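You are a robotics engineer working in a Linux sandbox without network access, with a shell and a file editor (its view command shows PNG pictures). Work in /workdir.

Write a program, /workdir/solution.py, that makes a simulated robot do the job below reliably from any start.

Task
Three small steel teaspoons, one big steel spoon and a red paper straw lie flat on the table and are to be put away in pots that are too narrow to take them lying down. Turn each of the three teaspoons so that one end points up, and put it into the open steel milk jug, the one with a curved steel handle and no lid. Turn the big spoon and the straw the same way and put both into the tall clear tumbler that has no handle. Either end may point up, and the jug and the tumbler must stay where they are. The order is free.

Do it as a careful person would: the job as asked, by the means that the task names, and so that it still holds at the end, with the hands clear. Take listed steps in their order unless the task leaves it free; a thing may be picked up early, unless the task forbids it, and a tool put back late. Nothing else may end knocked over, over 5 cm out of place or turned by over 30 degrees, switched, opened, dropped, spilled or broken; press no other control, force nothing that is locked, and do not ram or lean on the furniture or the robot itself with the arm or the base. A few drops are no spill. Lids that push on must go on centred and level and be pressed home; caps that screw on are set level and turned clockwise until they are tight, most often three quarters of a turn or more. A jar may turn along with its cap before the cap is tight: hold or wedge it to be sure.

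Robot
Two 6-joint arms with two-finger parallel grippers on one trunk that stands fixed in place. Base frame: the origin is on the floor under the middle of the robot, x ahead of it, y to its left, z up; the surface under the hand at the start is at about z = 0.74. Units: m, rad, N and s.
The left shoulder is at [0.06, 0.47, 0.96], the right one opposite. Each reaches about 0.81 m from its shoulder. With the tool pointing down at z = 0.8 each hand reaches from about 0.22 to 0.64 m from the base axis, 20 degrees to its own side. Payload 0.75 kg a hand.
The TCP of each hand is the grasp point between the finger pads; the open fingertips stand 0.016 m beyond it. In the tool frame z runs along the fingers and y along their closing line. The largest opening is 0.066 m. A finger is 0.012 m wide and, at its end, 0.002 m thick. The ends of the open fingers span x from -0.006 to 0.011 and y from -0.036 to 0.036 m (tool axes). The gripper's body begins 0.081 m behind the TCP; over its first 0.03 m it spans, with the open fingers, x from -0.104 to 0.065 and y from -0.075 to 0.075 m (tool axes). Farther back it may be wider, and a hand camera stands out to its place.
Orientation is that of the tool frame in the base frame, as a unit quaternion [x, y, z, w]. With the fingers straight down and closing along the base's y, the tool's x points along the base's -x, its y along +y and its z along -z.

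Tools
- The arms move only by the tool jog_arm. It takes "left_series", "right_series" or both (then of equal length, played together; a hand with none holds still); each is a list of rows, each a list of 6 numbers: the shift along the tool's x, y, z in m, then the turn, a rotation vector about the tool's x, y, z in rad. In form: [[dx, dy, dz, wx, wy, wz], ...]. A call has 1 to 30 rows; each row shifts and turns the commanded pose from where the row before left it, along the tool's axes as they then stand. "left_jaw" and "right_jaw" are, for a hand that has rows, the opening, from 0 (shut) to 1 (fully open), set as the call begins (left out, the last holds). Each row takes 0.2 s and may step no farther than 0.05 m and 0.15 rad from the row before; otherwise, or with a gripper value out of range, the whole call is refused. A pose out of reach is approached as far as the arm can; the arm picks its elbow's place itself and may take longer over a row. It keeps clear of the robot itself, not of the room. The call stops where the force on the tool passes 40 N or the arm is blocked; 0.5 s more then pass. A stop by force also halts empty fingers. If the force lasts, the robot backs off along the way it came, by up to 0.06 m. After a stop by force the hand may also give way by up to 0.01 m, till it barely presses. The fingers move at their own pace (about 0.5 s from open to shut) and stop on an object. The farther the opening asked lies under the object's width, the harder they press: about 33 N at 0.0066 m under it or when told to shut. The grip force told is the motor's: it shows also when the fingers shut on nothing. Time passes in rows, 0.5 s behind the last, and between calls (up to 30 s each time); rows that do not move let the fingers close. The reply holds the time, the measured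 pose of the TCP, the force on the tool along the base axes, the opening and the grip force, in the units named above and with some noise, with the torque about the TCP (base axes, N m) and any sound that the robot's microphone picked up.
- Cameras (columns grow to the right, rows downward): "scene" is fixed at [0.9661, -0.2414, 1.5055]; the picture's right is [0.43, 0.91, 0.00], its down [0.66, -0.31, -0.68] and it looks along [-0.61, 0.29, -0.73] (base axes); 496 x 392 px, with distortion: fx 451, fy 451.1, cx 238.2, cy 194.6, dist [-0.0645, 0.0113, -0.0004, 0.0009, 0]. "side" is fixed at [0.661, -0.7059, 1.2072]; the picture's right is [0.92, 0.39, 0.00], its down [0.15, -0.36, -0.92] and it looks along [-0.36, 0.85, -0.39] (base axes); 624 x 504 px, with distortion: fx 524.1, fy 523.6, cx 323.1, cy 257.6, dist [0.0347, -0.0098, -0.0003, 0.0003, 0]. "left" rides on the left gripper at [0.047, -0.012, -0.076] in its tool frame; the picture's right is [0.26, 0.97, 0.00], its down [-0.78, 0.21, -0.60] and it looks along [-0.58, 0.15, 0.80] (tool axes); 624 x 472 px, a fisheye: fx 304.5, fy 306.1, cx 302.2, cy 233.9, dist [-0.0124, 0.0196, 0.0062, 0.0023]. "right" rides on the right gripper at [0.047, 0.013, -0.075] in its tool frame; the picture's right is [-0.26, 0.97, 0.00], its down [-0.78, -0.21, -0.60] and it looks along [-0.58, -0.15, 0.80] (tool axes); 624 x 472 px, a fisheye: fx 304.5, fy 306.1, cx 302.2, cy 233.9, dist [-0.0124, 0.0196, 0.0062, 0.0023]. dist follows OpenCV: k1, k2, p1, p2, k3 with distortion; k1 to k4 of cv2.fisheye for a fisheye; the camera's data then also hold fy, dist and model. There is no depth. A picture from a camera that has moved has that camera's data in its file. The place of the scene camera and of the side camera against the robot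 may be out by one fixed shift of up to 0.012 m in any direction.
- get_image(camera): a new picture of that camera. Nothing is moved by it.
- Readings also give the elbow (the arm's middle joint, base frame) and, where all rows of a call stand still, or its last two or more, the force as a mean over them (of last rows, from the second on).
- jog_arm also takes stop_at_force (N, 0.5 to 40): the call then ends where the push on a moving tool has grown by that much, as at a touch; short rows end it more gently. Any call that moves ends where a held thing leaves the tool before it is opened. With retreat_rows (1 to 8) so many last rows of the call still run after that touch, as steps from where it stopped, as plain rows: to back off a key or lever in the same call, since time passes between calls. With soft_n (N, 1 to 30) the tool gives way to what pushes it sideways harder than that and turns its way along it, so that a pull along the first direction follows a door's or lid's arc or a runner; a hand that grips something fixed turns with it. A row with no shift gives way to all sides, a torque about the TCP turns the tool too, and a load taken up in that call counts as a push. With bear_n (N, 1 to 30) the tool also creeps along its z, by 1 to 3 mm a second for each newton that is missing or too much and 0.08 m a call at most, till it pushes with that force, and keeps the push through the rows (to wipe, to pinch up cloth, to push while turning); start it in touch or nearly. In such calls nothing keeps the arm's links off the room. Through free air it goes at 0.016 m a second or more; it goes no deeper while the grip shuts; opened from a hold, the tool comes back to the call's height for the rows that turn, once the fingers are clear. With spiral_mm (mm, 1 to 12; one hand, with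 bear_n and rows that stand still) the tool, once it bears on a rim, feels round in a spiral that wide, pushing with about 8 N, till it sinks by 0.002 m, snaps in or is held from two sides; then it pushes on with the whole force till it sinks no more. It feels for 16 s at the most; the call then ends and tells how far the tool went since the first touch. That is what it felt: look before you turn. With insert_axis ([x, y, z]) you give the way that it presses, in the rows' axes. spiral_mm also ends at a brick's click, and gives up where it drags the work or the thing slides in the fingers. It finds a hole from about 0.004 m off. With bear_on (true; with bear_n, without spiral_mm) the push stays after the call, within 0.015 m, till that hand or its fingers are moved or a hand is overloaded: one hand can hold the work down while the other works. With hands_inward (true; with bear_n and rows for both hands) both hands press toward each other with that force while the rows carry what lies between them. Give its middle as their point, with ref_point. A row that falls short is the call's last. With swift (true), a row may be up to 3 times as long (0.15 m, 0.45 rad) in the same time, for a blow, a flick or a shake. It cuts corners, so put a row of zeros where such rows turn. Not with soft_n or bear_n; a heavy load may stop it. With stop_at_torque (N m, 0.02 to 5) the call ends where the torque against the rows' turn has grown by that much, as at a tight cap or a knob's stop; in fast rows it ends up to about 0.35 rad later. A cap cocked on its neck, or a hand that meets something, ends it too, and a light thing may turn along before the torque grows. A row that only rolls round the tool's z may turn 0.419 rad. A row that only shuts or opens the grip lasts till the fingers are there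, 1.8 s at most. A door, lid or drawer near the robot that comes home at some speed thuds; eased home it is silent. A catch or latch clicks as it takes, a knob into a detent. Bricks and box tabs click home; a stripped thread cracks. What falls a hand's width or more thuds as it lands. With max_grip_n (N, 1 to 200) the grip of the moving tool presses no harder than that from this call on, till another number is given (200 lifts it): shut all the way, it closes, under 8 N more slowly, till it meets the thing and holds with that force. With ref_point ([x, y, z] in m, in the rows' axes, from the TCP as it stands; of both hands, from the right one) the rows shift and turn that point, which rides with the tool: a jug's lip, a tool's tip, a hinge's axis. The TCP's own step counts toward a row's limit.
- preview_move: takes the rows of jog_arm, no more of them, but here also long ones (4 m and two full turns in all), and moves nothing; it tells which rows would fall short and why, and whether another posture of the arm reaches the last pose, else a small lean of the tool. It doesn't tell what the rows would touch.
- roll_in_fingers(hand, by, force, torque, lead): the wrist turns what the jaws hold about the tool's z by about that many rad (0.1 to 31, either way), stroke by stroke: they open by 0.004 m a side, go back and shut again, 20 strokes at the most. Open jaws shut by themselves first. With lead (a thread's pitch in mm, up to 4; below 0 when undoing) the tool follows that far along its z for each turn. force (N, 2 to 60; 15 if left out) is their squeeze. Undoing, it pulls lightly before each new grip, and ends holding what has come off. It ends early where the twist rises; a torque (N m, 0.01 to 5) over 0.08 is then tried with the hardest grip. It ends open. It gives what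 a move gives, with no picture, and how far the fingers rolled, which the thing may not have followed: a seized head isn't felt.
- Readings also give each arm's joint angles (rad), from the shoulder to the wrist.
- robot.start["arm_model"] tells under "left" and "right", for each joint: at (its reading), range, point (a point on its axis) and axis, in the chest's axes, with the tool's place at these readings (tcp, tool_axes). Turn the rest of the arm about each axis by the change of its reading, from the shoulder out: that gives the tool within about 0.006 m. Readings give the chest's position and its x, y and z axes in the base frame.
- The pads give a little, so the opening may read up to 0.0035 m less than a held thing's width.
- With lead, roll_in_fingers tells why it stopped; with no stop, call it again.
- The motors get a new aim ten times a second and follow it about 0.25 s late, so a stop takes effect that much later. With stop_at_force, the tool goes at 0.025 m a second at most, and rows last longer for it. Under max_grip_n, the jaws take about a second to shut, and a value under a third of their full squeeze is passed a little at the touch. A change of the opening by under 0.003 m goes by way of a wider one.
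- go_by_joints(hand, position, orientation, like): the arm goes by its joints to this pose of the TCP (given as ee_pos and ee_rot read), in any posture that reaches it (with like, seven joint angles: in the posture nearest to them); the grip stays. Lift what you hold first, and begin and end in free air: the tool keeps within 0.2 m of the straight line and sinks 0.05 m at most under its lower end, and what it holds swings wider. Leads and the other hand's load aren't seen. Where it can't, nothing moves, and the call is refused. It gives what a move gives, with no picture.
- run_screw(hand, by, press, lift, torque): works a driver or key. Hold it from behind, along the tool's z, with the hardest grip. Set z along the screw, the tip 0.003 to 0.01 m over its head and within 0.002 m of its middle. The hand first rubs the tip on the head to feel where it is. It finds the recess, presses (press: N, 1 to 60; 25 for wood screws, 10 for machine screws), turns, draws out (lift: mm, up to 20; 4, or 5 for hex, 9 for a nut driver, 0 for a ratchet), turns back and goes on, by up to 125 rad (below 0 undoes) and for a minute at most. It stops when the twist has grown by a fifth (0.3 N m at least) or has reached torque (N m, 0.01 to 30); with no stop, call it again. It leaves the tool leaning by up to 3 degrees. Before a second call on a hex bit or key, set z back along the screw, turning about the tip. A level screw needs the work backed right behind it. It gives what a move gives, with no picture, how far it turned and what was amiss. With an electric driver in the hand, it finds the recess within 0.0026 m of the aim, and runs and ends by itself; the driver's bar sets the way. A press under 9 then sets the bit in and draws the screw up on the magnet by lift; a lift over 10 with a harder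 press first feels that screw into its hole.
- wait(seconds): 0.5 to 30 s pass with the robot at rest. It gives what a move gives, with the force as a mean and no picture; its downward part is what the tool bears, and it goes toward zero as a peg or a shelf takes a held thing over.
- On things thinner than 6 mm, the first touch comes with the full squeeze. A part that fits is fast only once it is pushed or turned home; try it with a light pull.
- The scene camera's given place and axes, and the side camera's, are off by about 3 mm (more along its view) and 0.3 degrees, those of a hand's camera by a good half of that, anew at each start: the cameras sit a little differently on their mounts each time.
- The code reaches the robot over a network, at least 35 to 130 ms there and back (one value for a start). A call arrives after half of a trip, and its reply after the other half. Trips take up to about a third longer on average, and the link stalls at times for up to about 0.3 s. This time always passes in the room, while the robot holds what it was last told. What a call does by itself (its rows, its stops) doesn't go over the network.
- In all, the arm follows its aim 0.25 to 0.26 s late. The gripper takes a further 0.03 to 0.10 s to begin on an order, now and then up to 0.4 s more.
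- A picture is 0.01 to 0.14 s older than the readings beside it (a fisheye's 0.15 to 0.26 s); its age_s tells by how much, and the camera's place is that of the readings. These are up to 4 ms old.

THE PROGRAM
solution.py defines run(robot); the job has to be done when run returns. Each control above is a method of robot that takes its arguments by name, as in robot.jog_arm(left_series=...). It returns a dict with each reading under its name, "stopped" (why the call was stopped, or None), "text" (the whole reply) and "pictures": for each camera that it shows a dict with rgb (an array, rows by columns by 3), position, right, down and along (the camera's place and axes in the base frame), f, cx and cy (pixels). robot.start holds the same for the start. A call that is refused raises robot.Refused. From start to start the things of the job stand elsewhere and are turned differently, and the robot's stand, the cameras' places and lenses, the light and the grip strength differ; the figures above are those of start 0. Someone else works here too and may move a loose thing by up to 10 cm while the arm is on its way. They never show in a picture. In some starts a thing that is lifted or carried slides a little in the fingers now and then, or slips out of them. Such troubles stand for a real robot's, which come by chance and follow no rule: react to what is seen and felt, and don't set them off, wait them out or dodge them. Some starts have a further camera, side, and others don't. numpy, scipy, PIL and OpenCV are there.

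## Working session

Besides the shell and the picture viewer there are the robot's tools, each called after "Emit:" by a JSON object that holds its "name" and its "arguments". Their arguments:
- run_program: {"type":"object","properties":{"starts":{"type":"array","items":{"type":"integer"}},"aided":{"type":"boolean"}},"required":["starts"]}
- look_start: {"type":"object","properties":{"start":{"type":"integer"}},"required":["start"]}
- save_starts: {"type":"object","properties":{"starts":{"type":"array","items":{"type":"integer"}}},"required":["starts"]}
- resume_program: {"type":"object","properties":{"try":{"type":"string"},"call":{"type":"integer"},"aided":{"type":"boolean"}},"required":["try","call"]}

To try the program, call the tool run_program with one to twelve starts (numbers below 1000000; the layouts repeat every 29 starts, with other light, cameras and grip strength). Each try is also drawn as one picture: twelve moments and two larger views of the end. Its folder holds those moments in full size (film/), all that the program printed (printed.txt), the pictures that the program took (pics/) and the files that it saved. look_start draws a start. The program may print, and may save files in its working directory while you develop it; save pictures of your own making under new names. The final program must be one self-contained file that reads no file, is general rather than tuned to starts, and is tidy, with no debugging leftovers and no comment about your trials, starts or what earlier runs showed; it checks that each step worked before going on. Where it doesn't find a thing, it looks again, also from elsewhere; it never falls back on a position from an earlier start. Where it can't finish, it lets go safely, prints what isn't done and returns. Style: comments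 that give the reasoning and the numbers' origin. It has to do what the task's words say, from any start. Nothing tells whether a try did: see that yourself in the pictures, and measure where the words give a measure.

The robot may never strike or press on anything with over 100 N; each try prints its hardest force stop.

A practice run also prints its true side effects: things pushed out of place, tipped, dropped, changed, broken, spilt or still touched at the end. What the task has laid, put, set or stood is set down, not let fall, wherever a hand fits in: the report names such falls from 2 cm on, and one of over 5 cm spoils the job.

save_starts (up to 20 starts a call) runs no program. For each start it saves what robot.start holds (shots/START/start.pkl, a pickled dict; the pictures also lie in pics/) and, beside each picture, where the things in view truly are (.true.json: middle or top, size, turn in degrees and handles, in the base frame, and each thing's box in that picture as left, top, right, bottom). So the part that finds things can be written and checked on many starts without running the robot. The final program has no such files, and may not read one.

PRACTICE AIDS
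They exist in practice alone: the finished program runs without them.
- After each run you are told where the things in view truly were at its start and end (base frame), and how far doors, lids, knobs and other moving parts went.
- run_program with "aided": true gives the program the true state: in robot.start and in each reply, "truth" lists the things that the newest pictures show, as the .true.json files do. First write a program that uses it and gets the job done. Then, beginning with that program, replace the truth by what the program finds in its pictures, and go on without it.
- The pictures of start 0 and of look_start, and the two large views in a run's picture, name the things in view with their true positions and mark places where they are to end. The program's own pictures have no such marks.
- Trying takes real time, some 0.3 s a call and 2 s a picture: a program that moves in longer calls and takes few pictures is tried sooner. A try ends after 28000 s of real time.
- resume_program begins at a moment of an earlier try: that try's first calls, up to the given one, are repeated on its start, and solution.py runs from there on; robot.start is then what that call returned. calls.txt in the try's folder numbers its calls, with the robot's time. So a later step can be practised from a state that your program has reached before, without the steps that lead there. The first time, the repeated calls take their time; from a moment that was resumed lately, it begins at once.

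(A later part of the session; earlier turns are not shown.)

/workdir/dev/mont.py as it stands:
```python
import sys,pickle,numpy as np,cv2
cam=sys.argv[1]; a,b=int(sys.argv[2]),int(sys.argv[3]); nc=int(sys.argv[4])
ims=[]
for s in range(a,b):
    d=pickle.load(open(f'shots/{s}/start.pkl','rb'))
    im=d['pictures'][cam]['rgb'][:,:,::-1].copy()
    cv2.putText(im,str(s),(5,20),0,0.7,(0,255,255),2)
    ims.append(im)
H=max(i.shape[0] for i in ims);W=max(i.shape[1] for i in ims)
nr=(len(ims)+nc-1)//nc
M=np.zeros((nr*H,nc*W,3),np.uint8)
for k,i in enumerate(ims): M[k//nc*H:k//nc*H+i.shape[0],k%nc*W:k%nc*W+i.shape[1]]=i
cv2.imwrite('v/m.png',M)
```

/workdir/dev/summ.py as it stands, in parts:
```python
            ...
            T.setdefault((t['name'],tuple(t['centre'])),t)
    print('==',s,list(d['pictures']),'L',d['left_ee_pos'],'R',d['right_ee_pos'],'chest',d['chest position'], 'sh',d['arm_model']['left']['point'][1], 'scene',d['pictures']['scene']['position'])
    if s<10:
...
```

View /workdir/v/m.png

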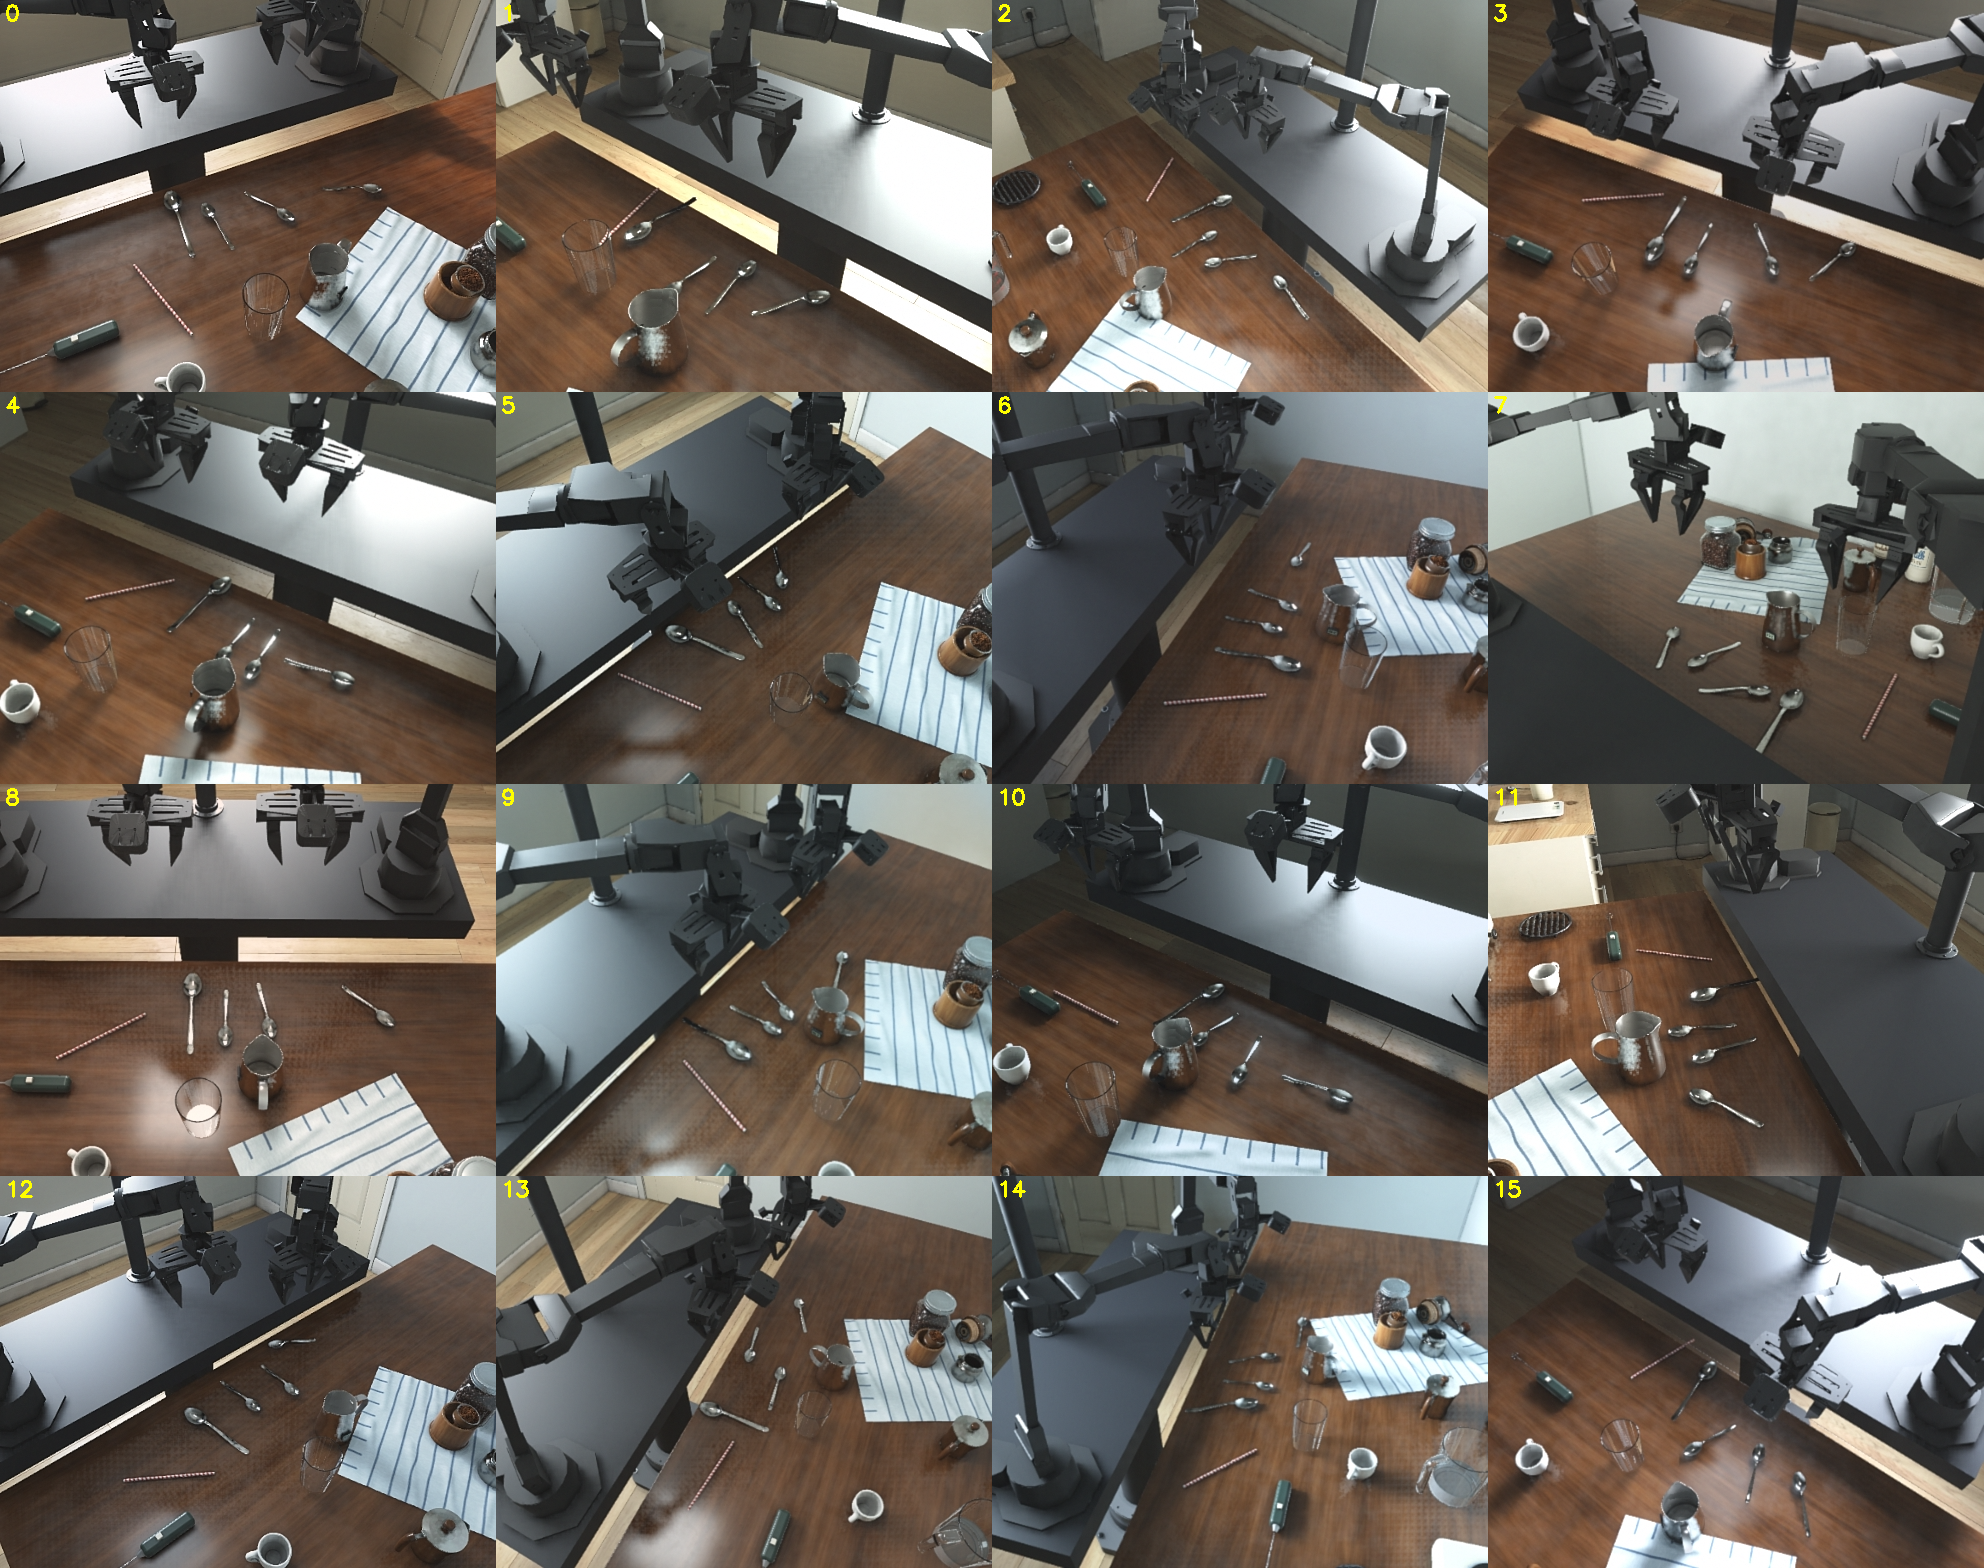

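```bash
cd /workdir; python3 dev/mont.py scene 16 32 4; cp v/m.png v/m1.png; python3 dev/mont.py side 0 12 4; cp v/m.png v/m2.png;  python3 dev/mont.py right 0 12 4; cp v/m.png v/m3.png; python3 dev/mont.py left 0 12 4; cp v/m.png v/m4.png
```

```text
(no output)
```

View /workdir/v/m1.png

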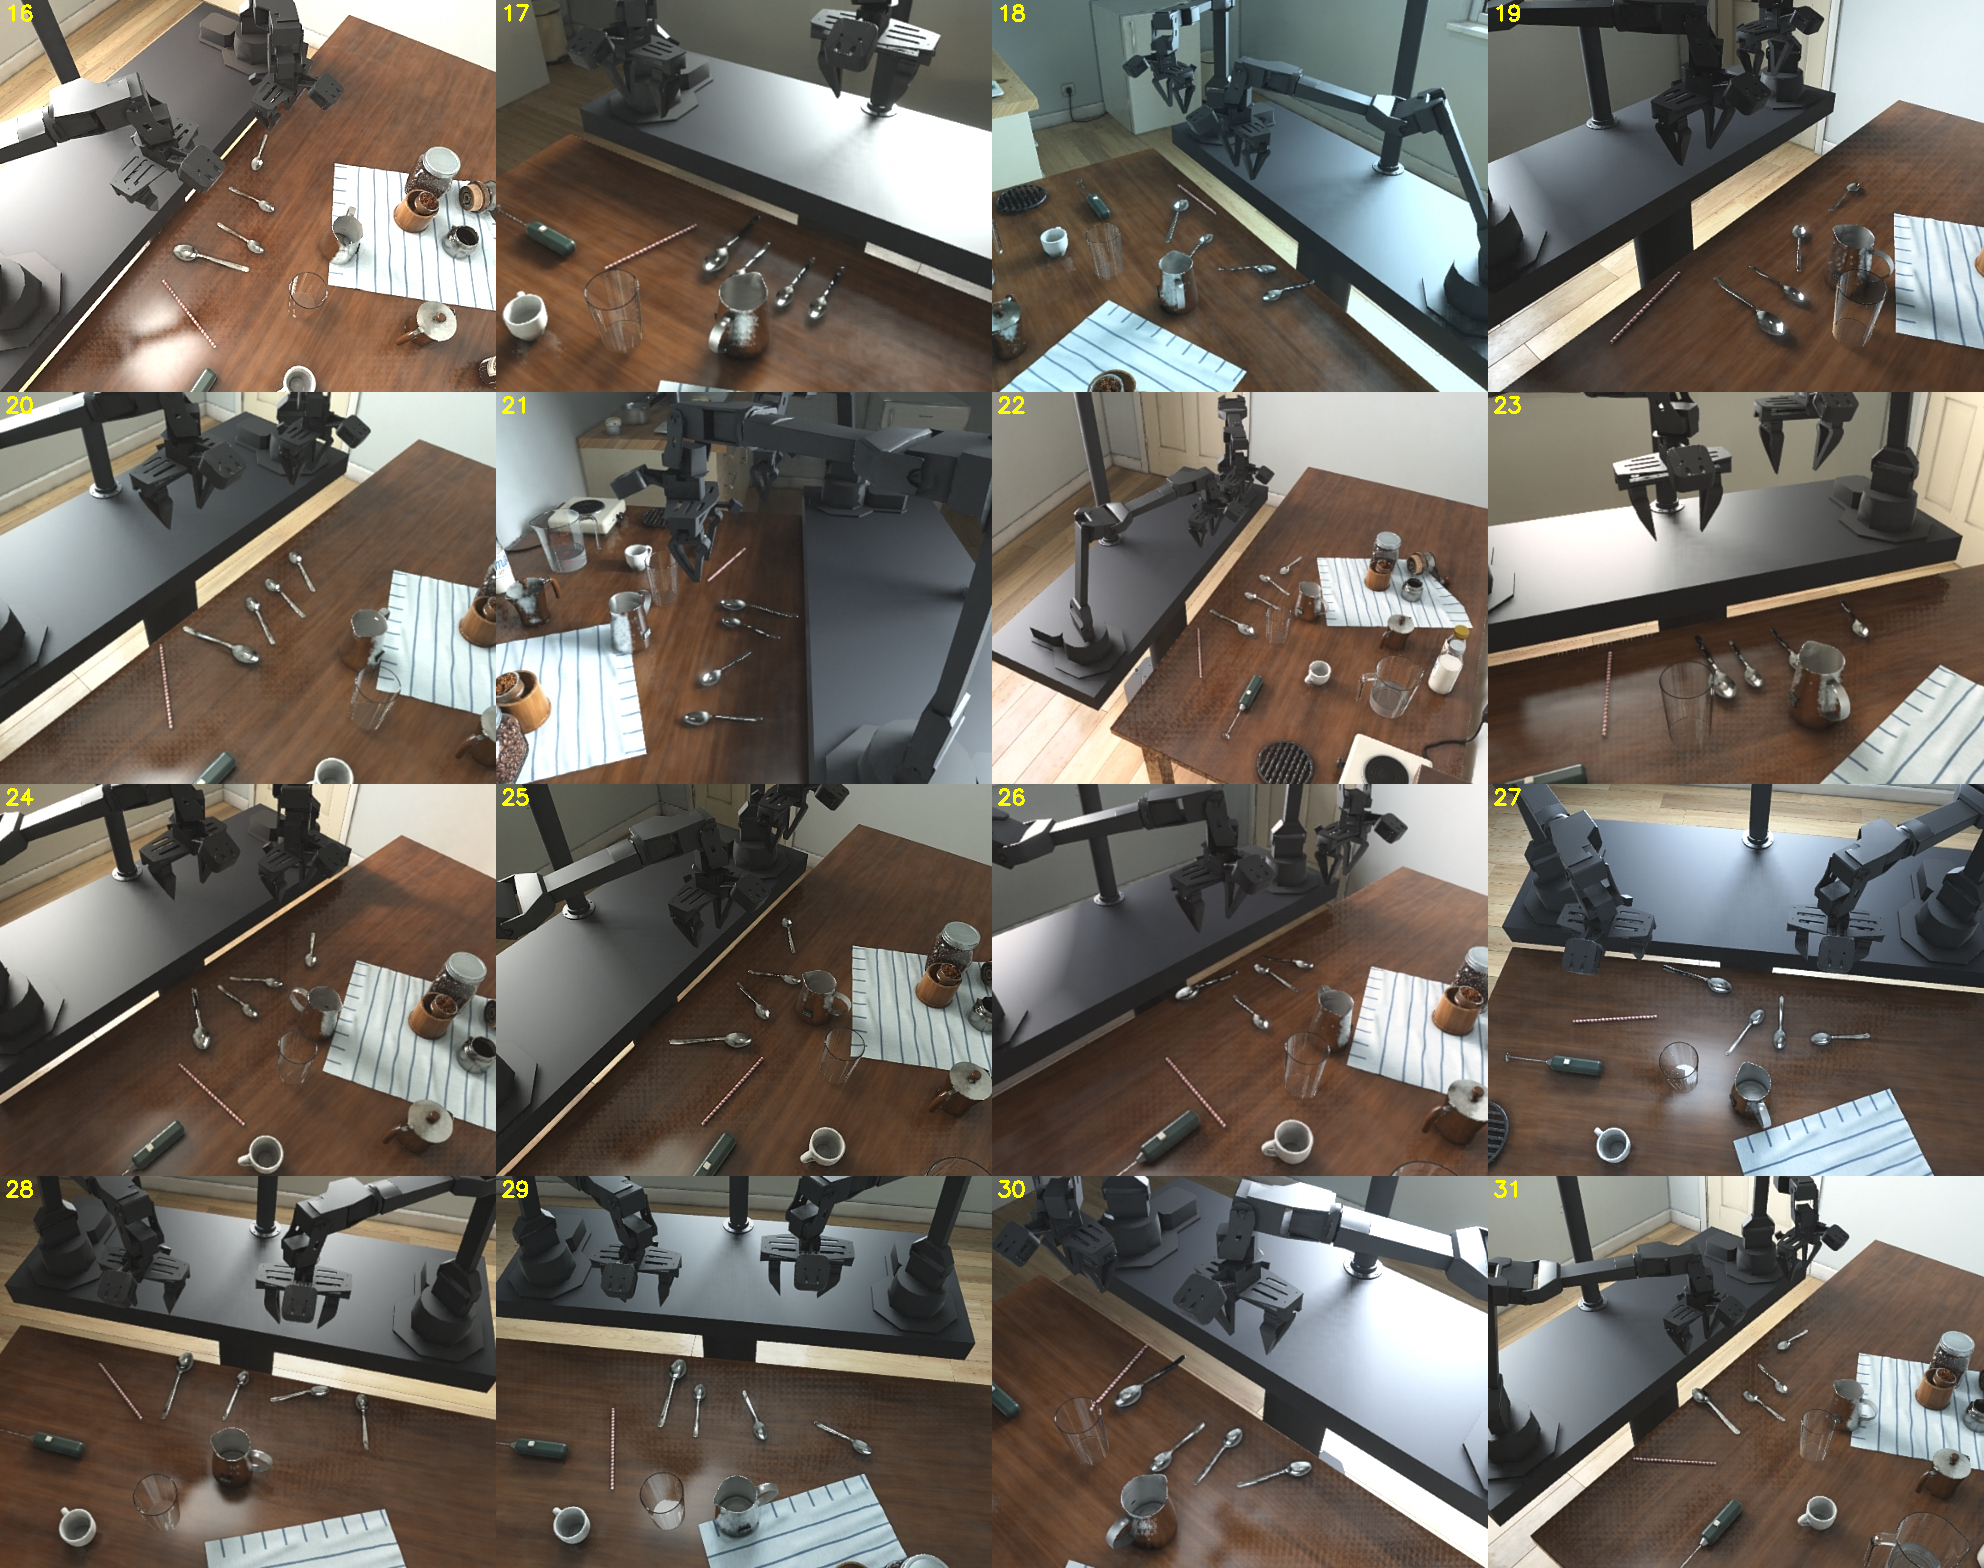

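View /workdir/v/m2.png

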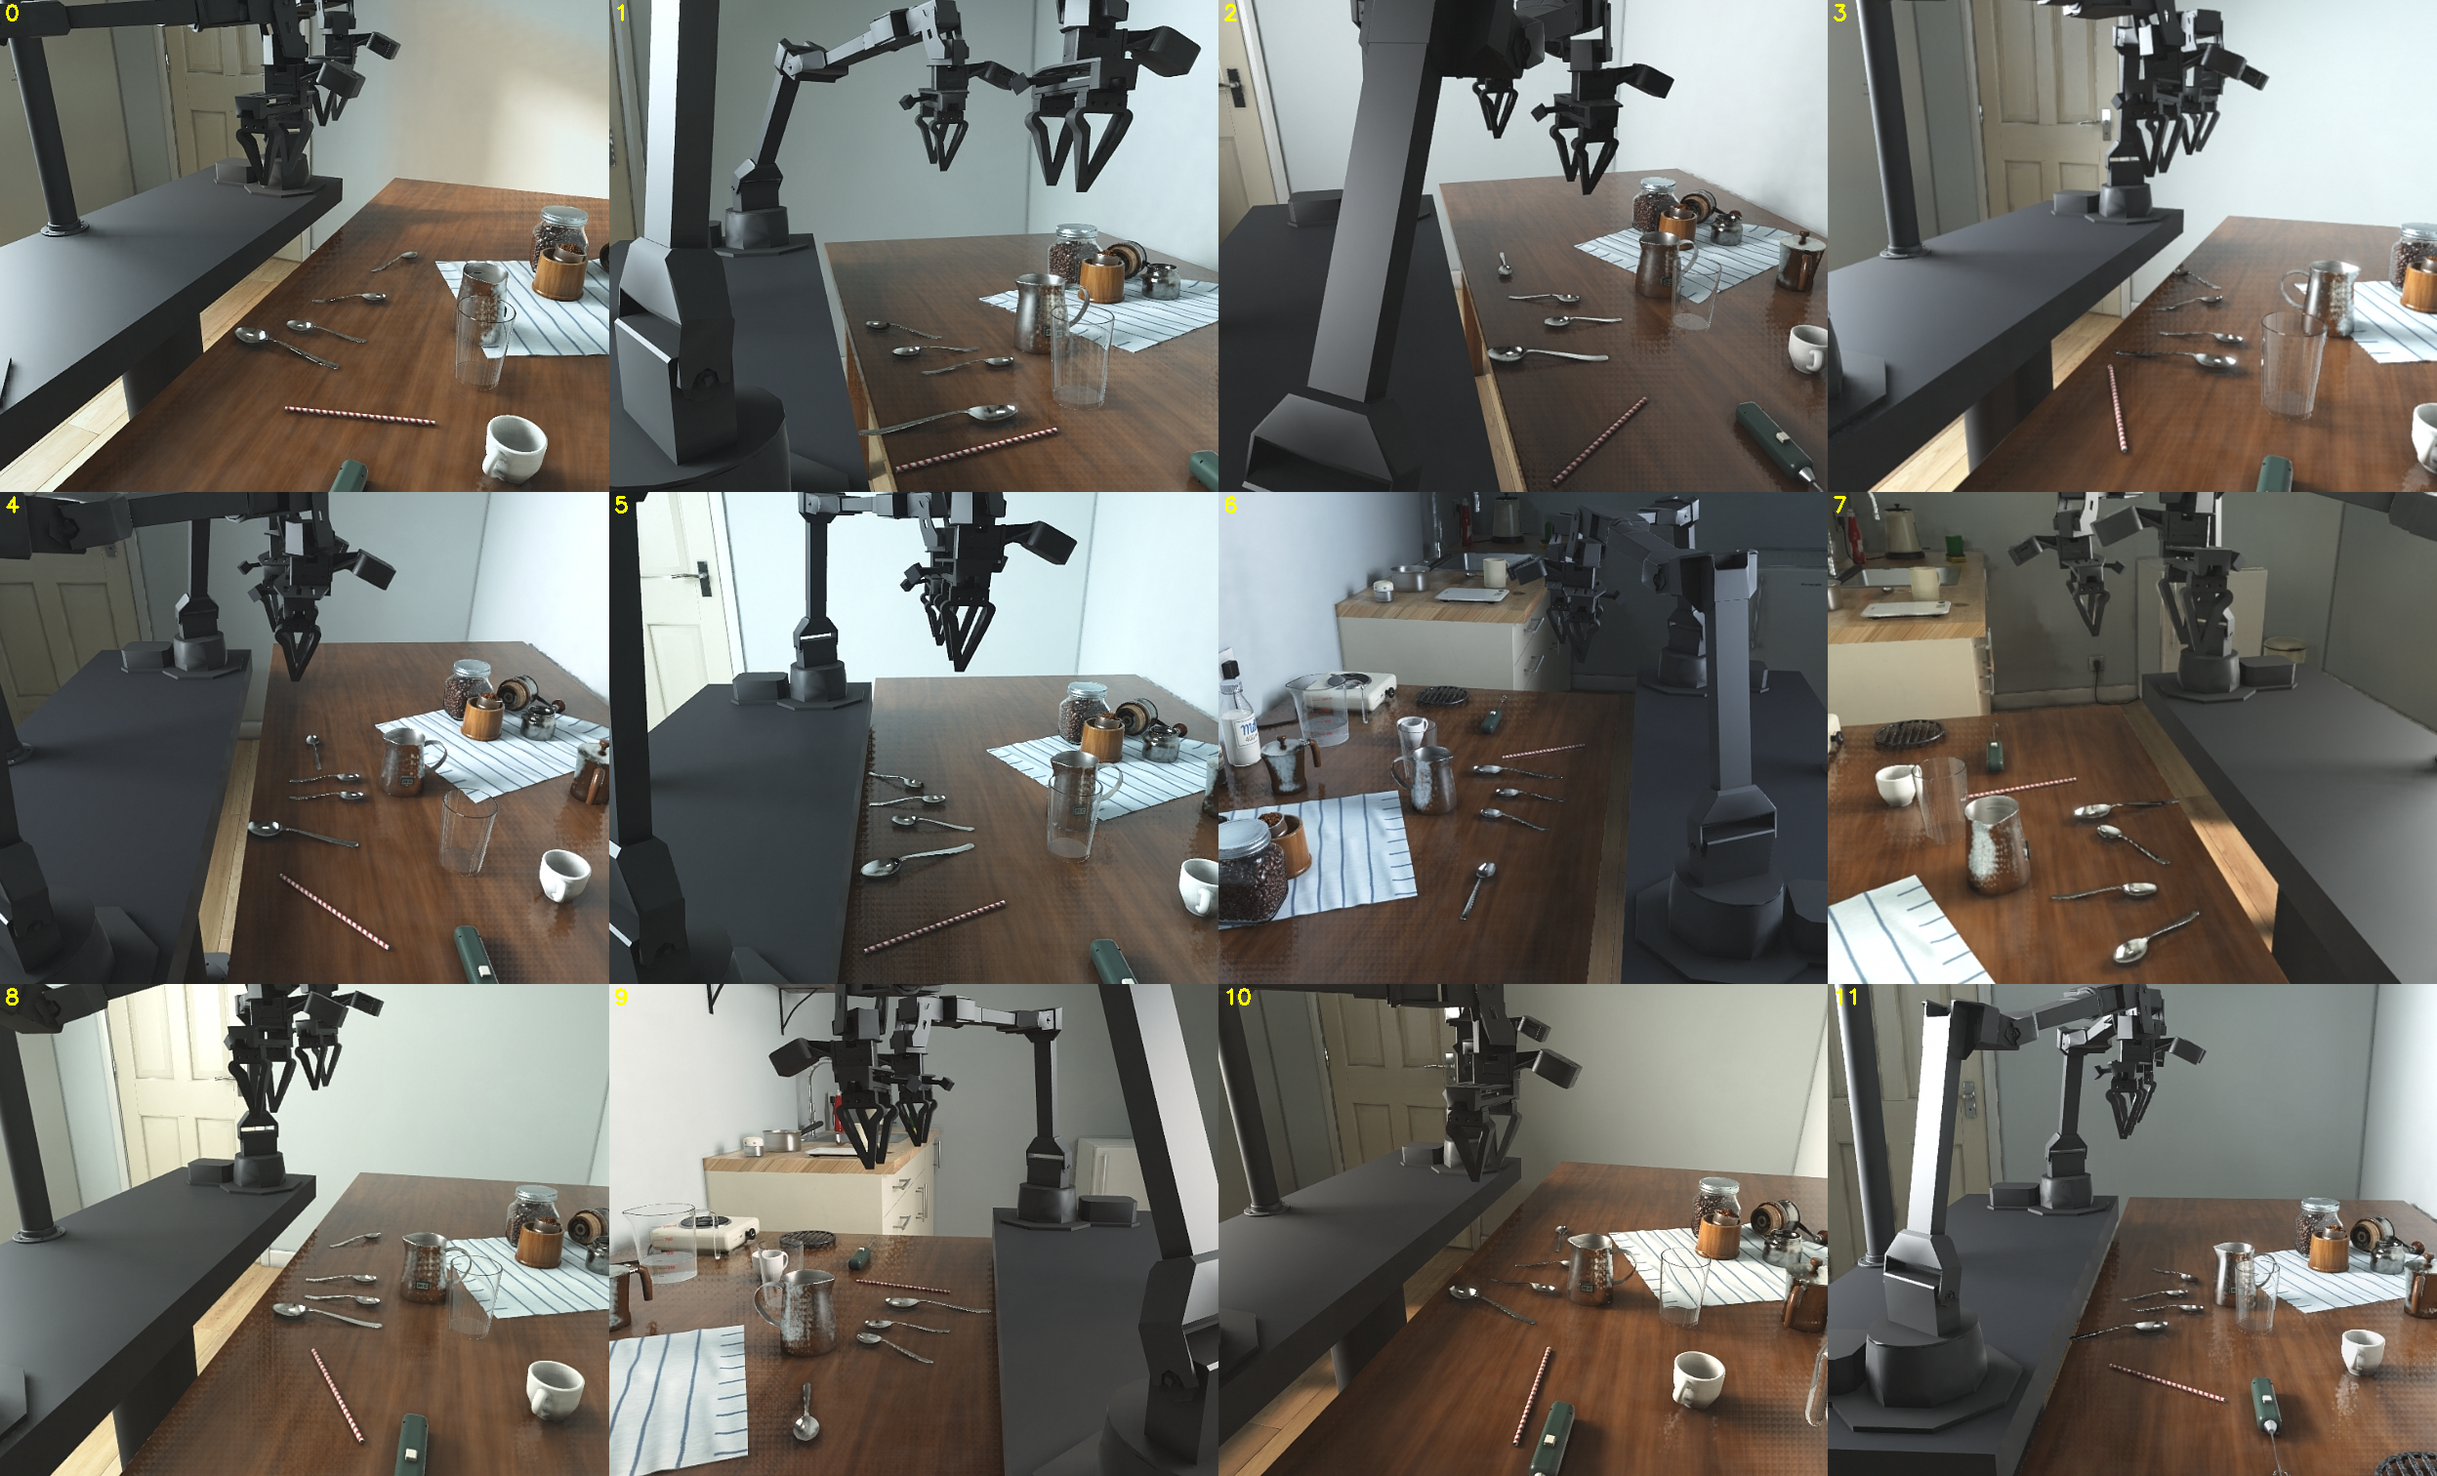

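View /workdir/v/m3.png

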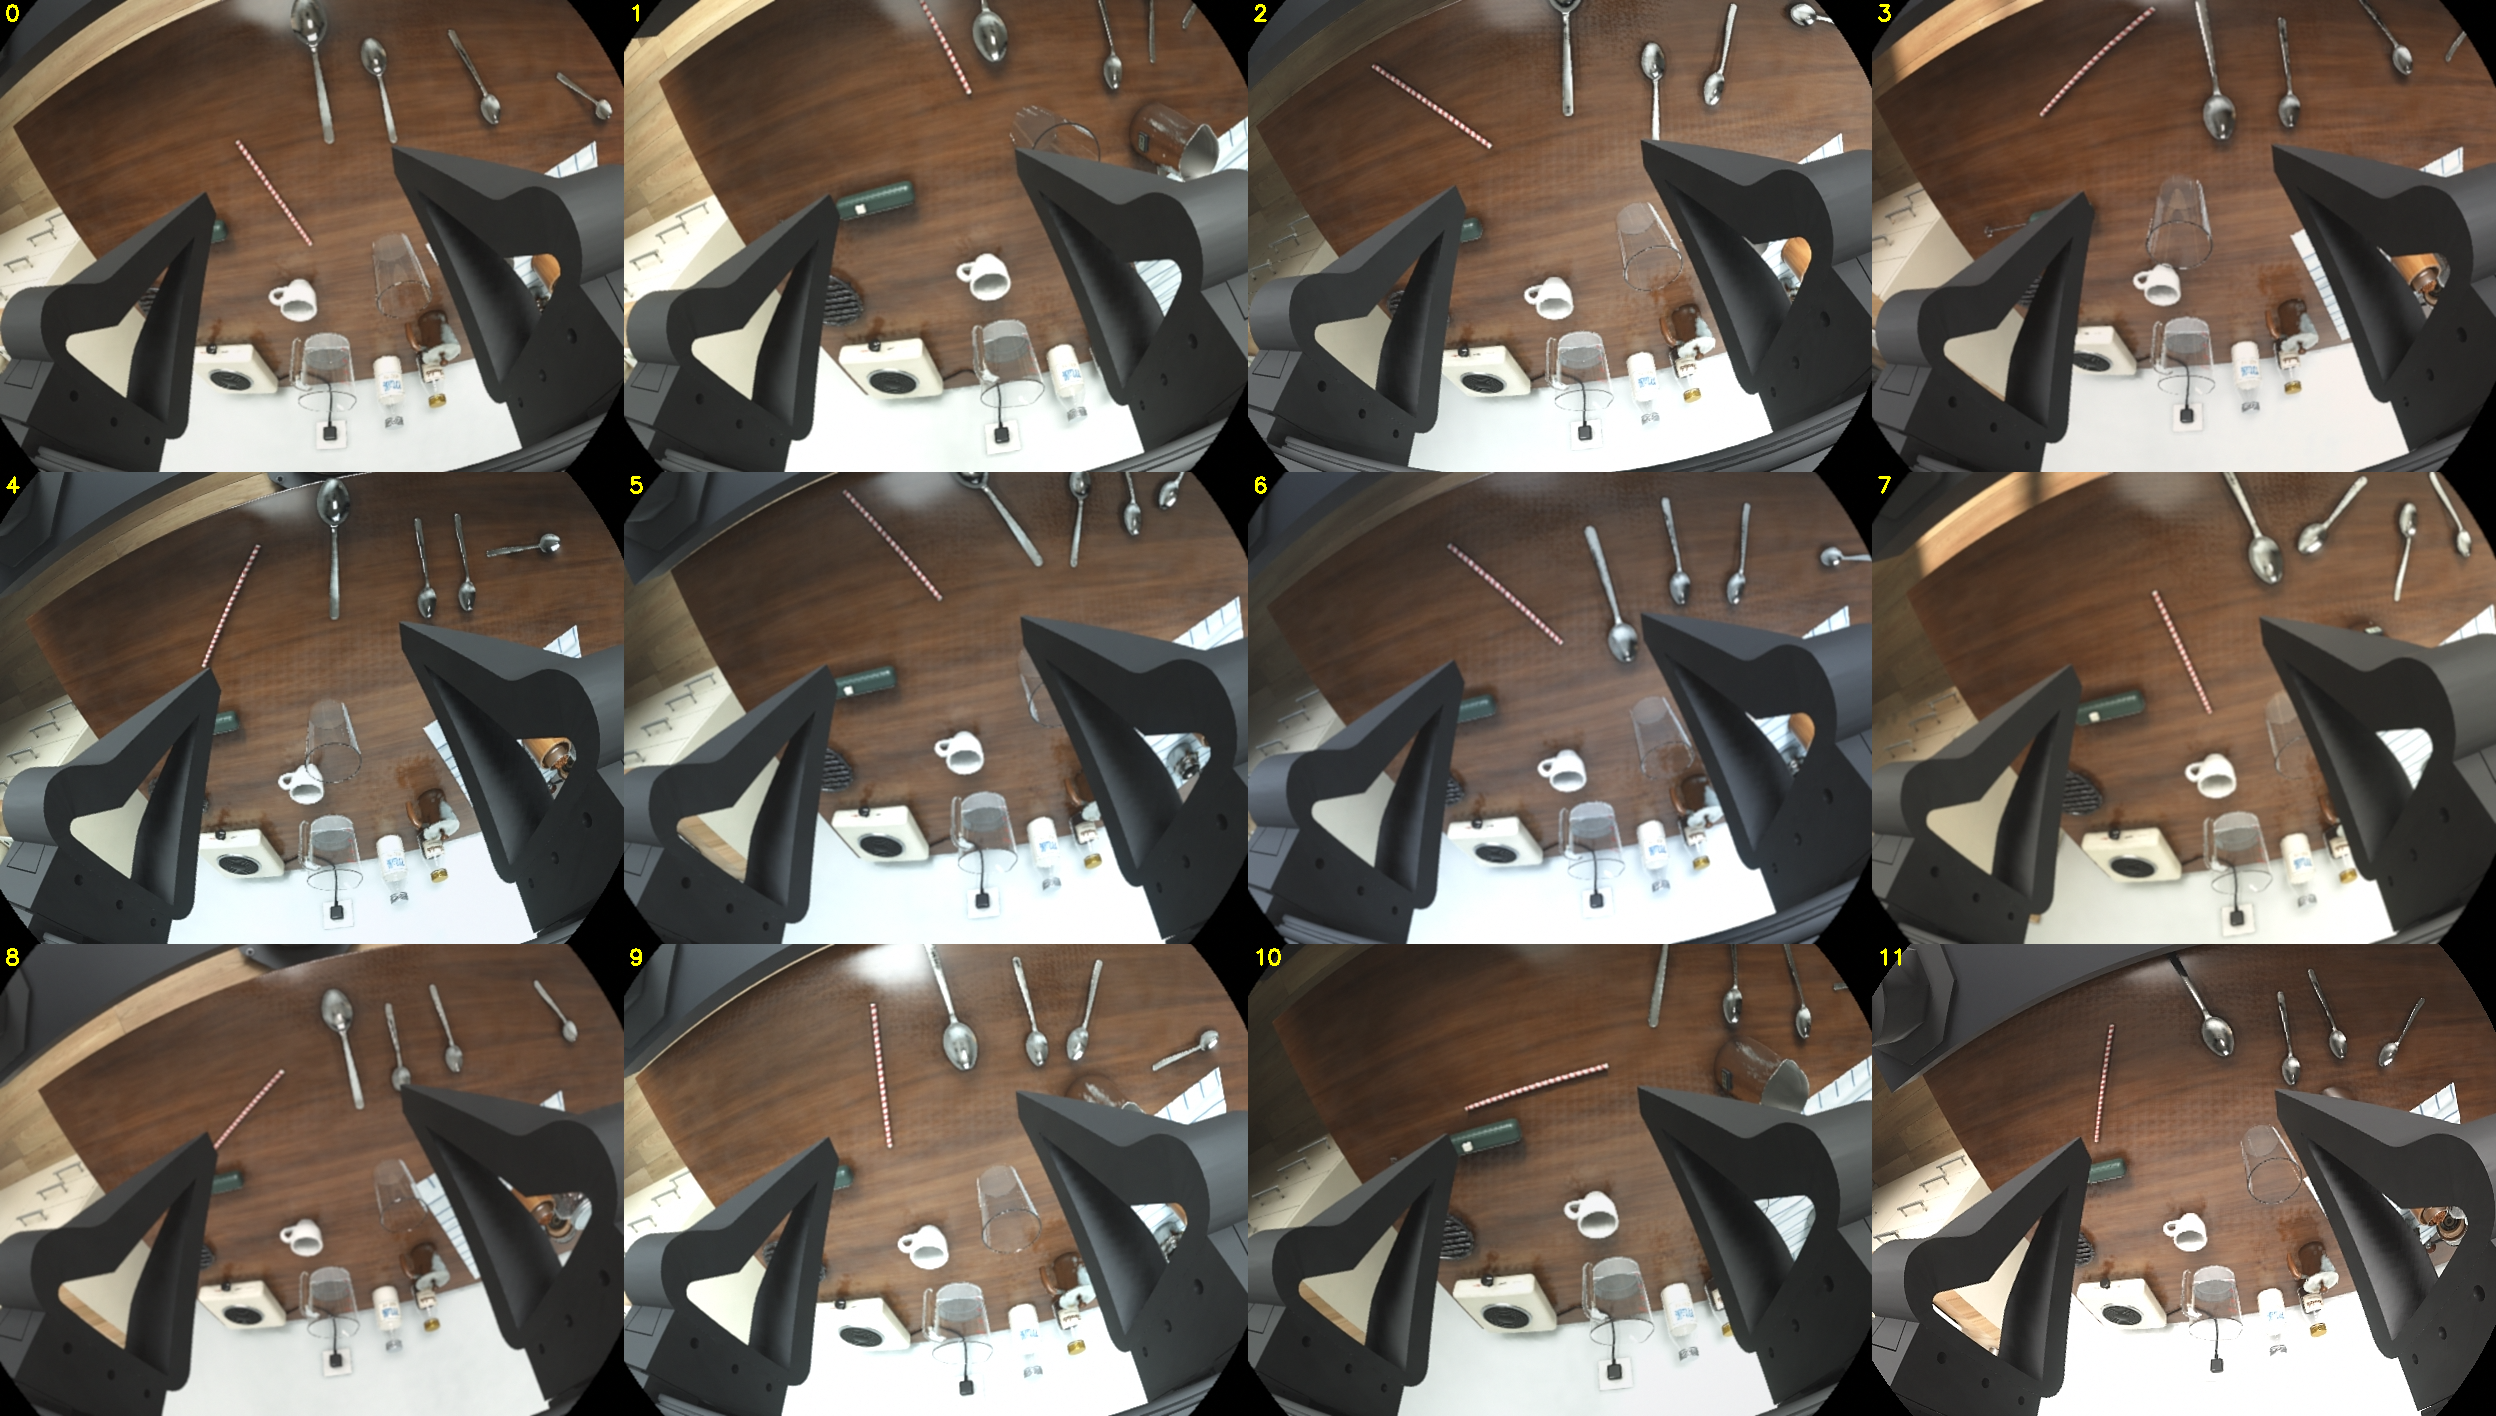

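```bash
cd /workdir; cat > dev/common.py <<'E'
import json,glob,pickle,numpy as np,cv2
from scipy.spatial.transform import Rotation as Rot
def load(s): return pickle.load(open(f'/workdir/shots/{s}/start.pkl','rb'))
def truth(s):
    T={}
    for f in sorted(glob.glob(f'/workdir/shots/{s}/pics/*.true.json')):
        for t in json.load(open(f))['things']:
            T.setdefault((t['name'],tuple(t['centre'])),t)
    return list(T.values())
def project(p,P,R=None,C=None):
    if R is None: R=np.array([p['right'],p['down'],p['along']]).T
    if C is None: C=np.array(p['position'])
    X=(np.asarray(P,float)-C)@R
    d=p.get('dist',[0]*5); fx=p['f']; fy=p.get('fy',fx)
    if p.get('model')=='fisheye':
        r=np.hypot(X[...,0],X[...,1])+1e-12; th=np.arctan2(r,X[...,2]); t2=th*th
        td=th*(1+t2*(d[0]+t2*(d[1]+t2*(d[2]+t2*d[3]))))
        x=X[...,0]/r*td; y=X[...,1]/r*td
    else:
        x=X[...,0]/X[...,2]; y=X[...,1]/X[...,2]; r2=x*x+y*y
        k=1+r2*(d[0]+r2*(d[1]+r2*d[4]))
        x,y=x*k+2*d[2]*x*y+d[3]*(r2+2*x*x), y*k+d[2]*(r2+2*y*y)+2*d[3]*x*y
    return np.stack([fx*x+p['cx'],fy*y+p['cy']],-1)
def ortho(p,z,x0=0.1,x1=0.9,y0=-0.5,y1=0.5,res=0.001,R=None,C=None):
    xs=np.arange(x0,x1,res); ys=np.arange(y0,y1,res)
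    X,Y=np.meshgrid(xs,ys,indexing='ij')
    uv=project(p,np.stack([X,Y,X*0+z],-1),R,C).astype(np.float32)
    return cv2.remap(p['rgb'],uv[...,0],uv[...,1],cv2.INTER_CUBIC)
E
python3 - <<'E'
import sys; sys.path.insert(0,'dev')
from common import *
from collections import defaultdict
D=defaultdict(list)
M=np.full((5*380,6*400,3),255,np.uint8)
for s in range(29):
    ox,oy=s%6*400,s//6*380
    def px(x,y): return (int(ox+200-y*400),int(oy+380-(x-0.05)*400))
    cv2.putText(M,str(s),(ox+5,oy+25),0,0.8,(0,0,0),2); cv2.rectangle(M,(ox,oy),(ox+400,oy+380),(200,200,200))
    cv2.line(M,px(.17,-.5),px(.17,.5),(0,0,0))
    for sy in (.47,-.47):
        for a in np.arange(0,1.5,.03):
            cv2.circle(M,px(.06+.6*np.cos(a),sy-np.sign(sy)*.6*np.sin(a)),1,(150,150,150))
    for t in truth(s):
        D[t['name']].append(t['centre']+(t.get('size') or [0,0,0]))
        if 'size' not in t: continue
        c=np.array(t['centre'][:2]); a=np.radians(t['yaw']); u=np.array([np.cos(a),np.sin(a)]); L=t['size'][0]
        n=t['name']
        if 'spoon' in n or 'straw' in n or 'frother' in n:
            col=(0,0,255) if 'straw' in n else (0,120,0) if 'froth' in n else (255,0,0) if 'dess' in n else (0,0,0)
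            cv2.line(M,px(*(c-u*L/2)),px(*(c+u*L/2)),col,2 if 'froth' not in n else 9)
            if 'spoon' in n: cv2.circle(M,px(*(c+u*(L/2-.02))),6,col,-1)
        elif 'jug' in n and 'steel' in n:
            cv2.circle(M,px(*(c-u*.019)),17,(0,0,0),2); cv2.line(M,px(*c),px(*(c+u*.0625)),(0,0,0),4)
        else: cv2.circle(M,px(*c),int(t['size'][1]*200),(200,150,0) if 'tumb' in n else (150,150,150),2)
cv2.imwrite('v/lay.png',cv2.resize(M,None,fx=.75,fy=.75,interpolation=cv2.INTER_AREA))
for k,v in D.items():
    v=np.array(v); print(k,len(v),v.min(0),v.max(0))
print([ (s,'side' in load(s)['pictures']) for s in range(40) if 'side' not in load(s)['pictures']])
for s in (0,1,5): 
    p=load(s)['pictures']; print({c:(p[c]['f'],p[c]['cx'],p[c]['cy'],p[c]['rgb'].shape) for c in p})
E
```

```text
teaspoon 87 [ 0.232 -0.119  0.747  0.14   0.029  0.014] [0.474 0.361 0.747 0.14  0.029 0.014]
steel milk jug 29 [ 0.478 -0.02   0.795  0.125  0.086  0.11 ] [0.605 0.19  0.796 0.125 0.086 0.11 ]
dessert spoon 29 [ 0.205 -0.219  0.749  0.189  0.039  0.018] [0.453 0.025 0.749 0.189 0.039 0.018]
tall tumbler 29 [ 0.441 -0.192  0.798  0.078  0.076  0.115] [0.661 0.021 0.798 0.078 0.076 0.115]
paper straw 29 [ 0.266 -0.315  0.743  0.197  0.006  0.006] [ 0.496 -0.145  0.743  0.197  0.006  0.006]
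frother switch 18 [ 0.475 -0.46   0.769  0.     0.     0.   ] [ 0.575 -0.31   0.769  0.     0.     0.   ]
battery milk frother 21 [ 0.475 -0.449  0.753  0.127  0.03   0.026] [ 0.575 -0.299  0.753  0.127  0.03   0.026]
espresso cup 11 [ 0.63  -0.27   0.768  0.084  0.06   0.056] [ 0.68  -0.17   0.768  0.084  0.06   0.056]
frother whisk 4 [ 0.475 -0.53   0.753  0.     0.     0.   ] [ 0.525 -0.48   0.753  0.     0.     0.   ]
coffee funnel basket 6 [0.692 0.254 0.8   0.055 0.055 0.058] [0.742 0.354 0.8   0.055 0.055 0.058]
jar lid 3 [0.681 0.458 0.863 0.088 0.088 0.017] [0.731 0.458 0.863 0.088 0.088 0.017]
wooden grounds cup 2 [0.687 0.351 0.778 0.092 0.092 0.075] [0.687 0.351 0.778 0.092 0.092 0.075]
coffee bean jar 1 [0.681 0.458 0.805 0.097 0.097 0.128] [0.681 0.458 0.805 0.097 0.097 0.128]
[]
{'scene': (451.0, 238.2, 194.6, (392, 496, 3)), 'right': (304.5, 302.2, 233.9, (472, 624, 3)), 'left': (304.5, 302.2, 233.9, (472, 624, 3)), 'side': (524.1, 323.1, 257.6, (504, 624, 3))}
{'scene': (502.0, 238.2, 194.6, (392, 496, 3)), 'right': (304.5, 302.2, 233.9, (472, 624, 3)), 'left': (304.5, 302.2, 233.9, (472, 624, 3)), 'side': (614.6, 323.1, 257.6, (504, 624, 3))}
{'scene': (432.5, 238.2, 194.6, (392, 496, 3)), 'right': (304.5, 302.2, 233.9, (472, 624, 3)), 'left': (304.5, 302.2, 233.9, (472, 624, 3)), 'side': (552.7, 323.1, 257.6, (504, 624, 3))}
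```

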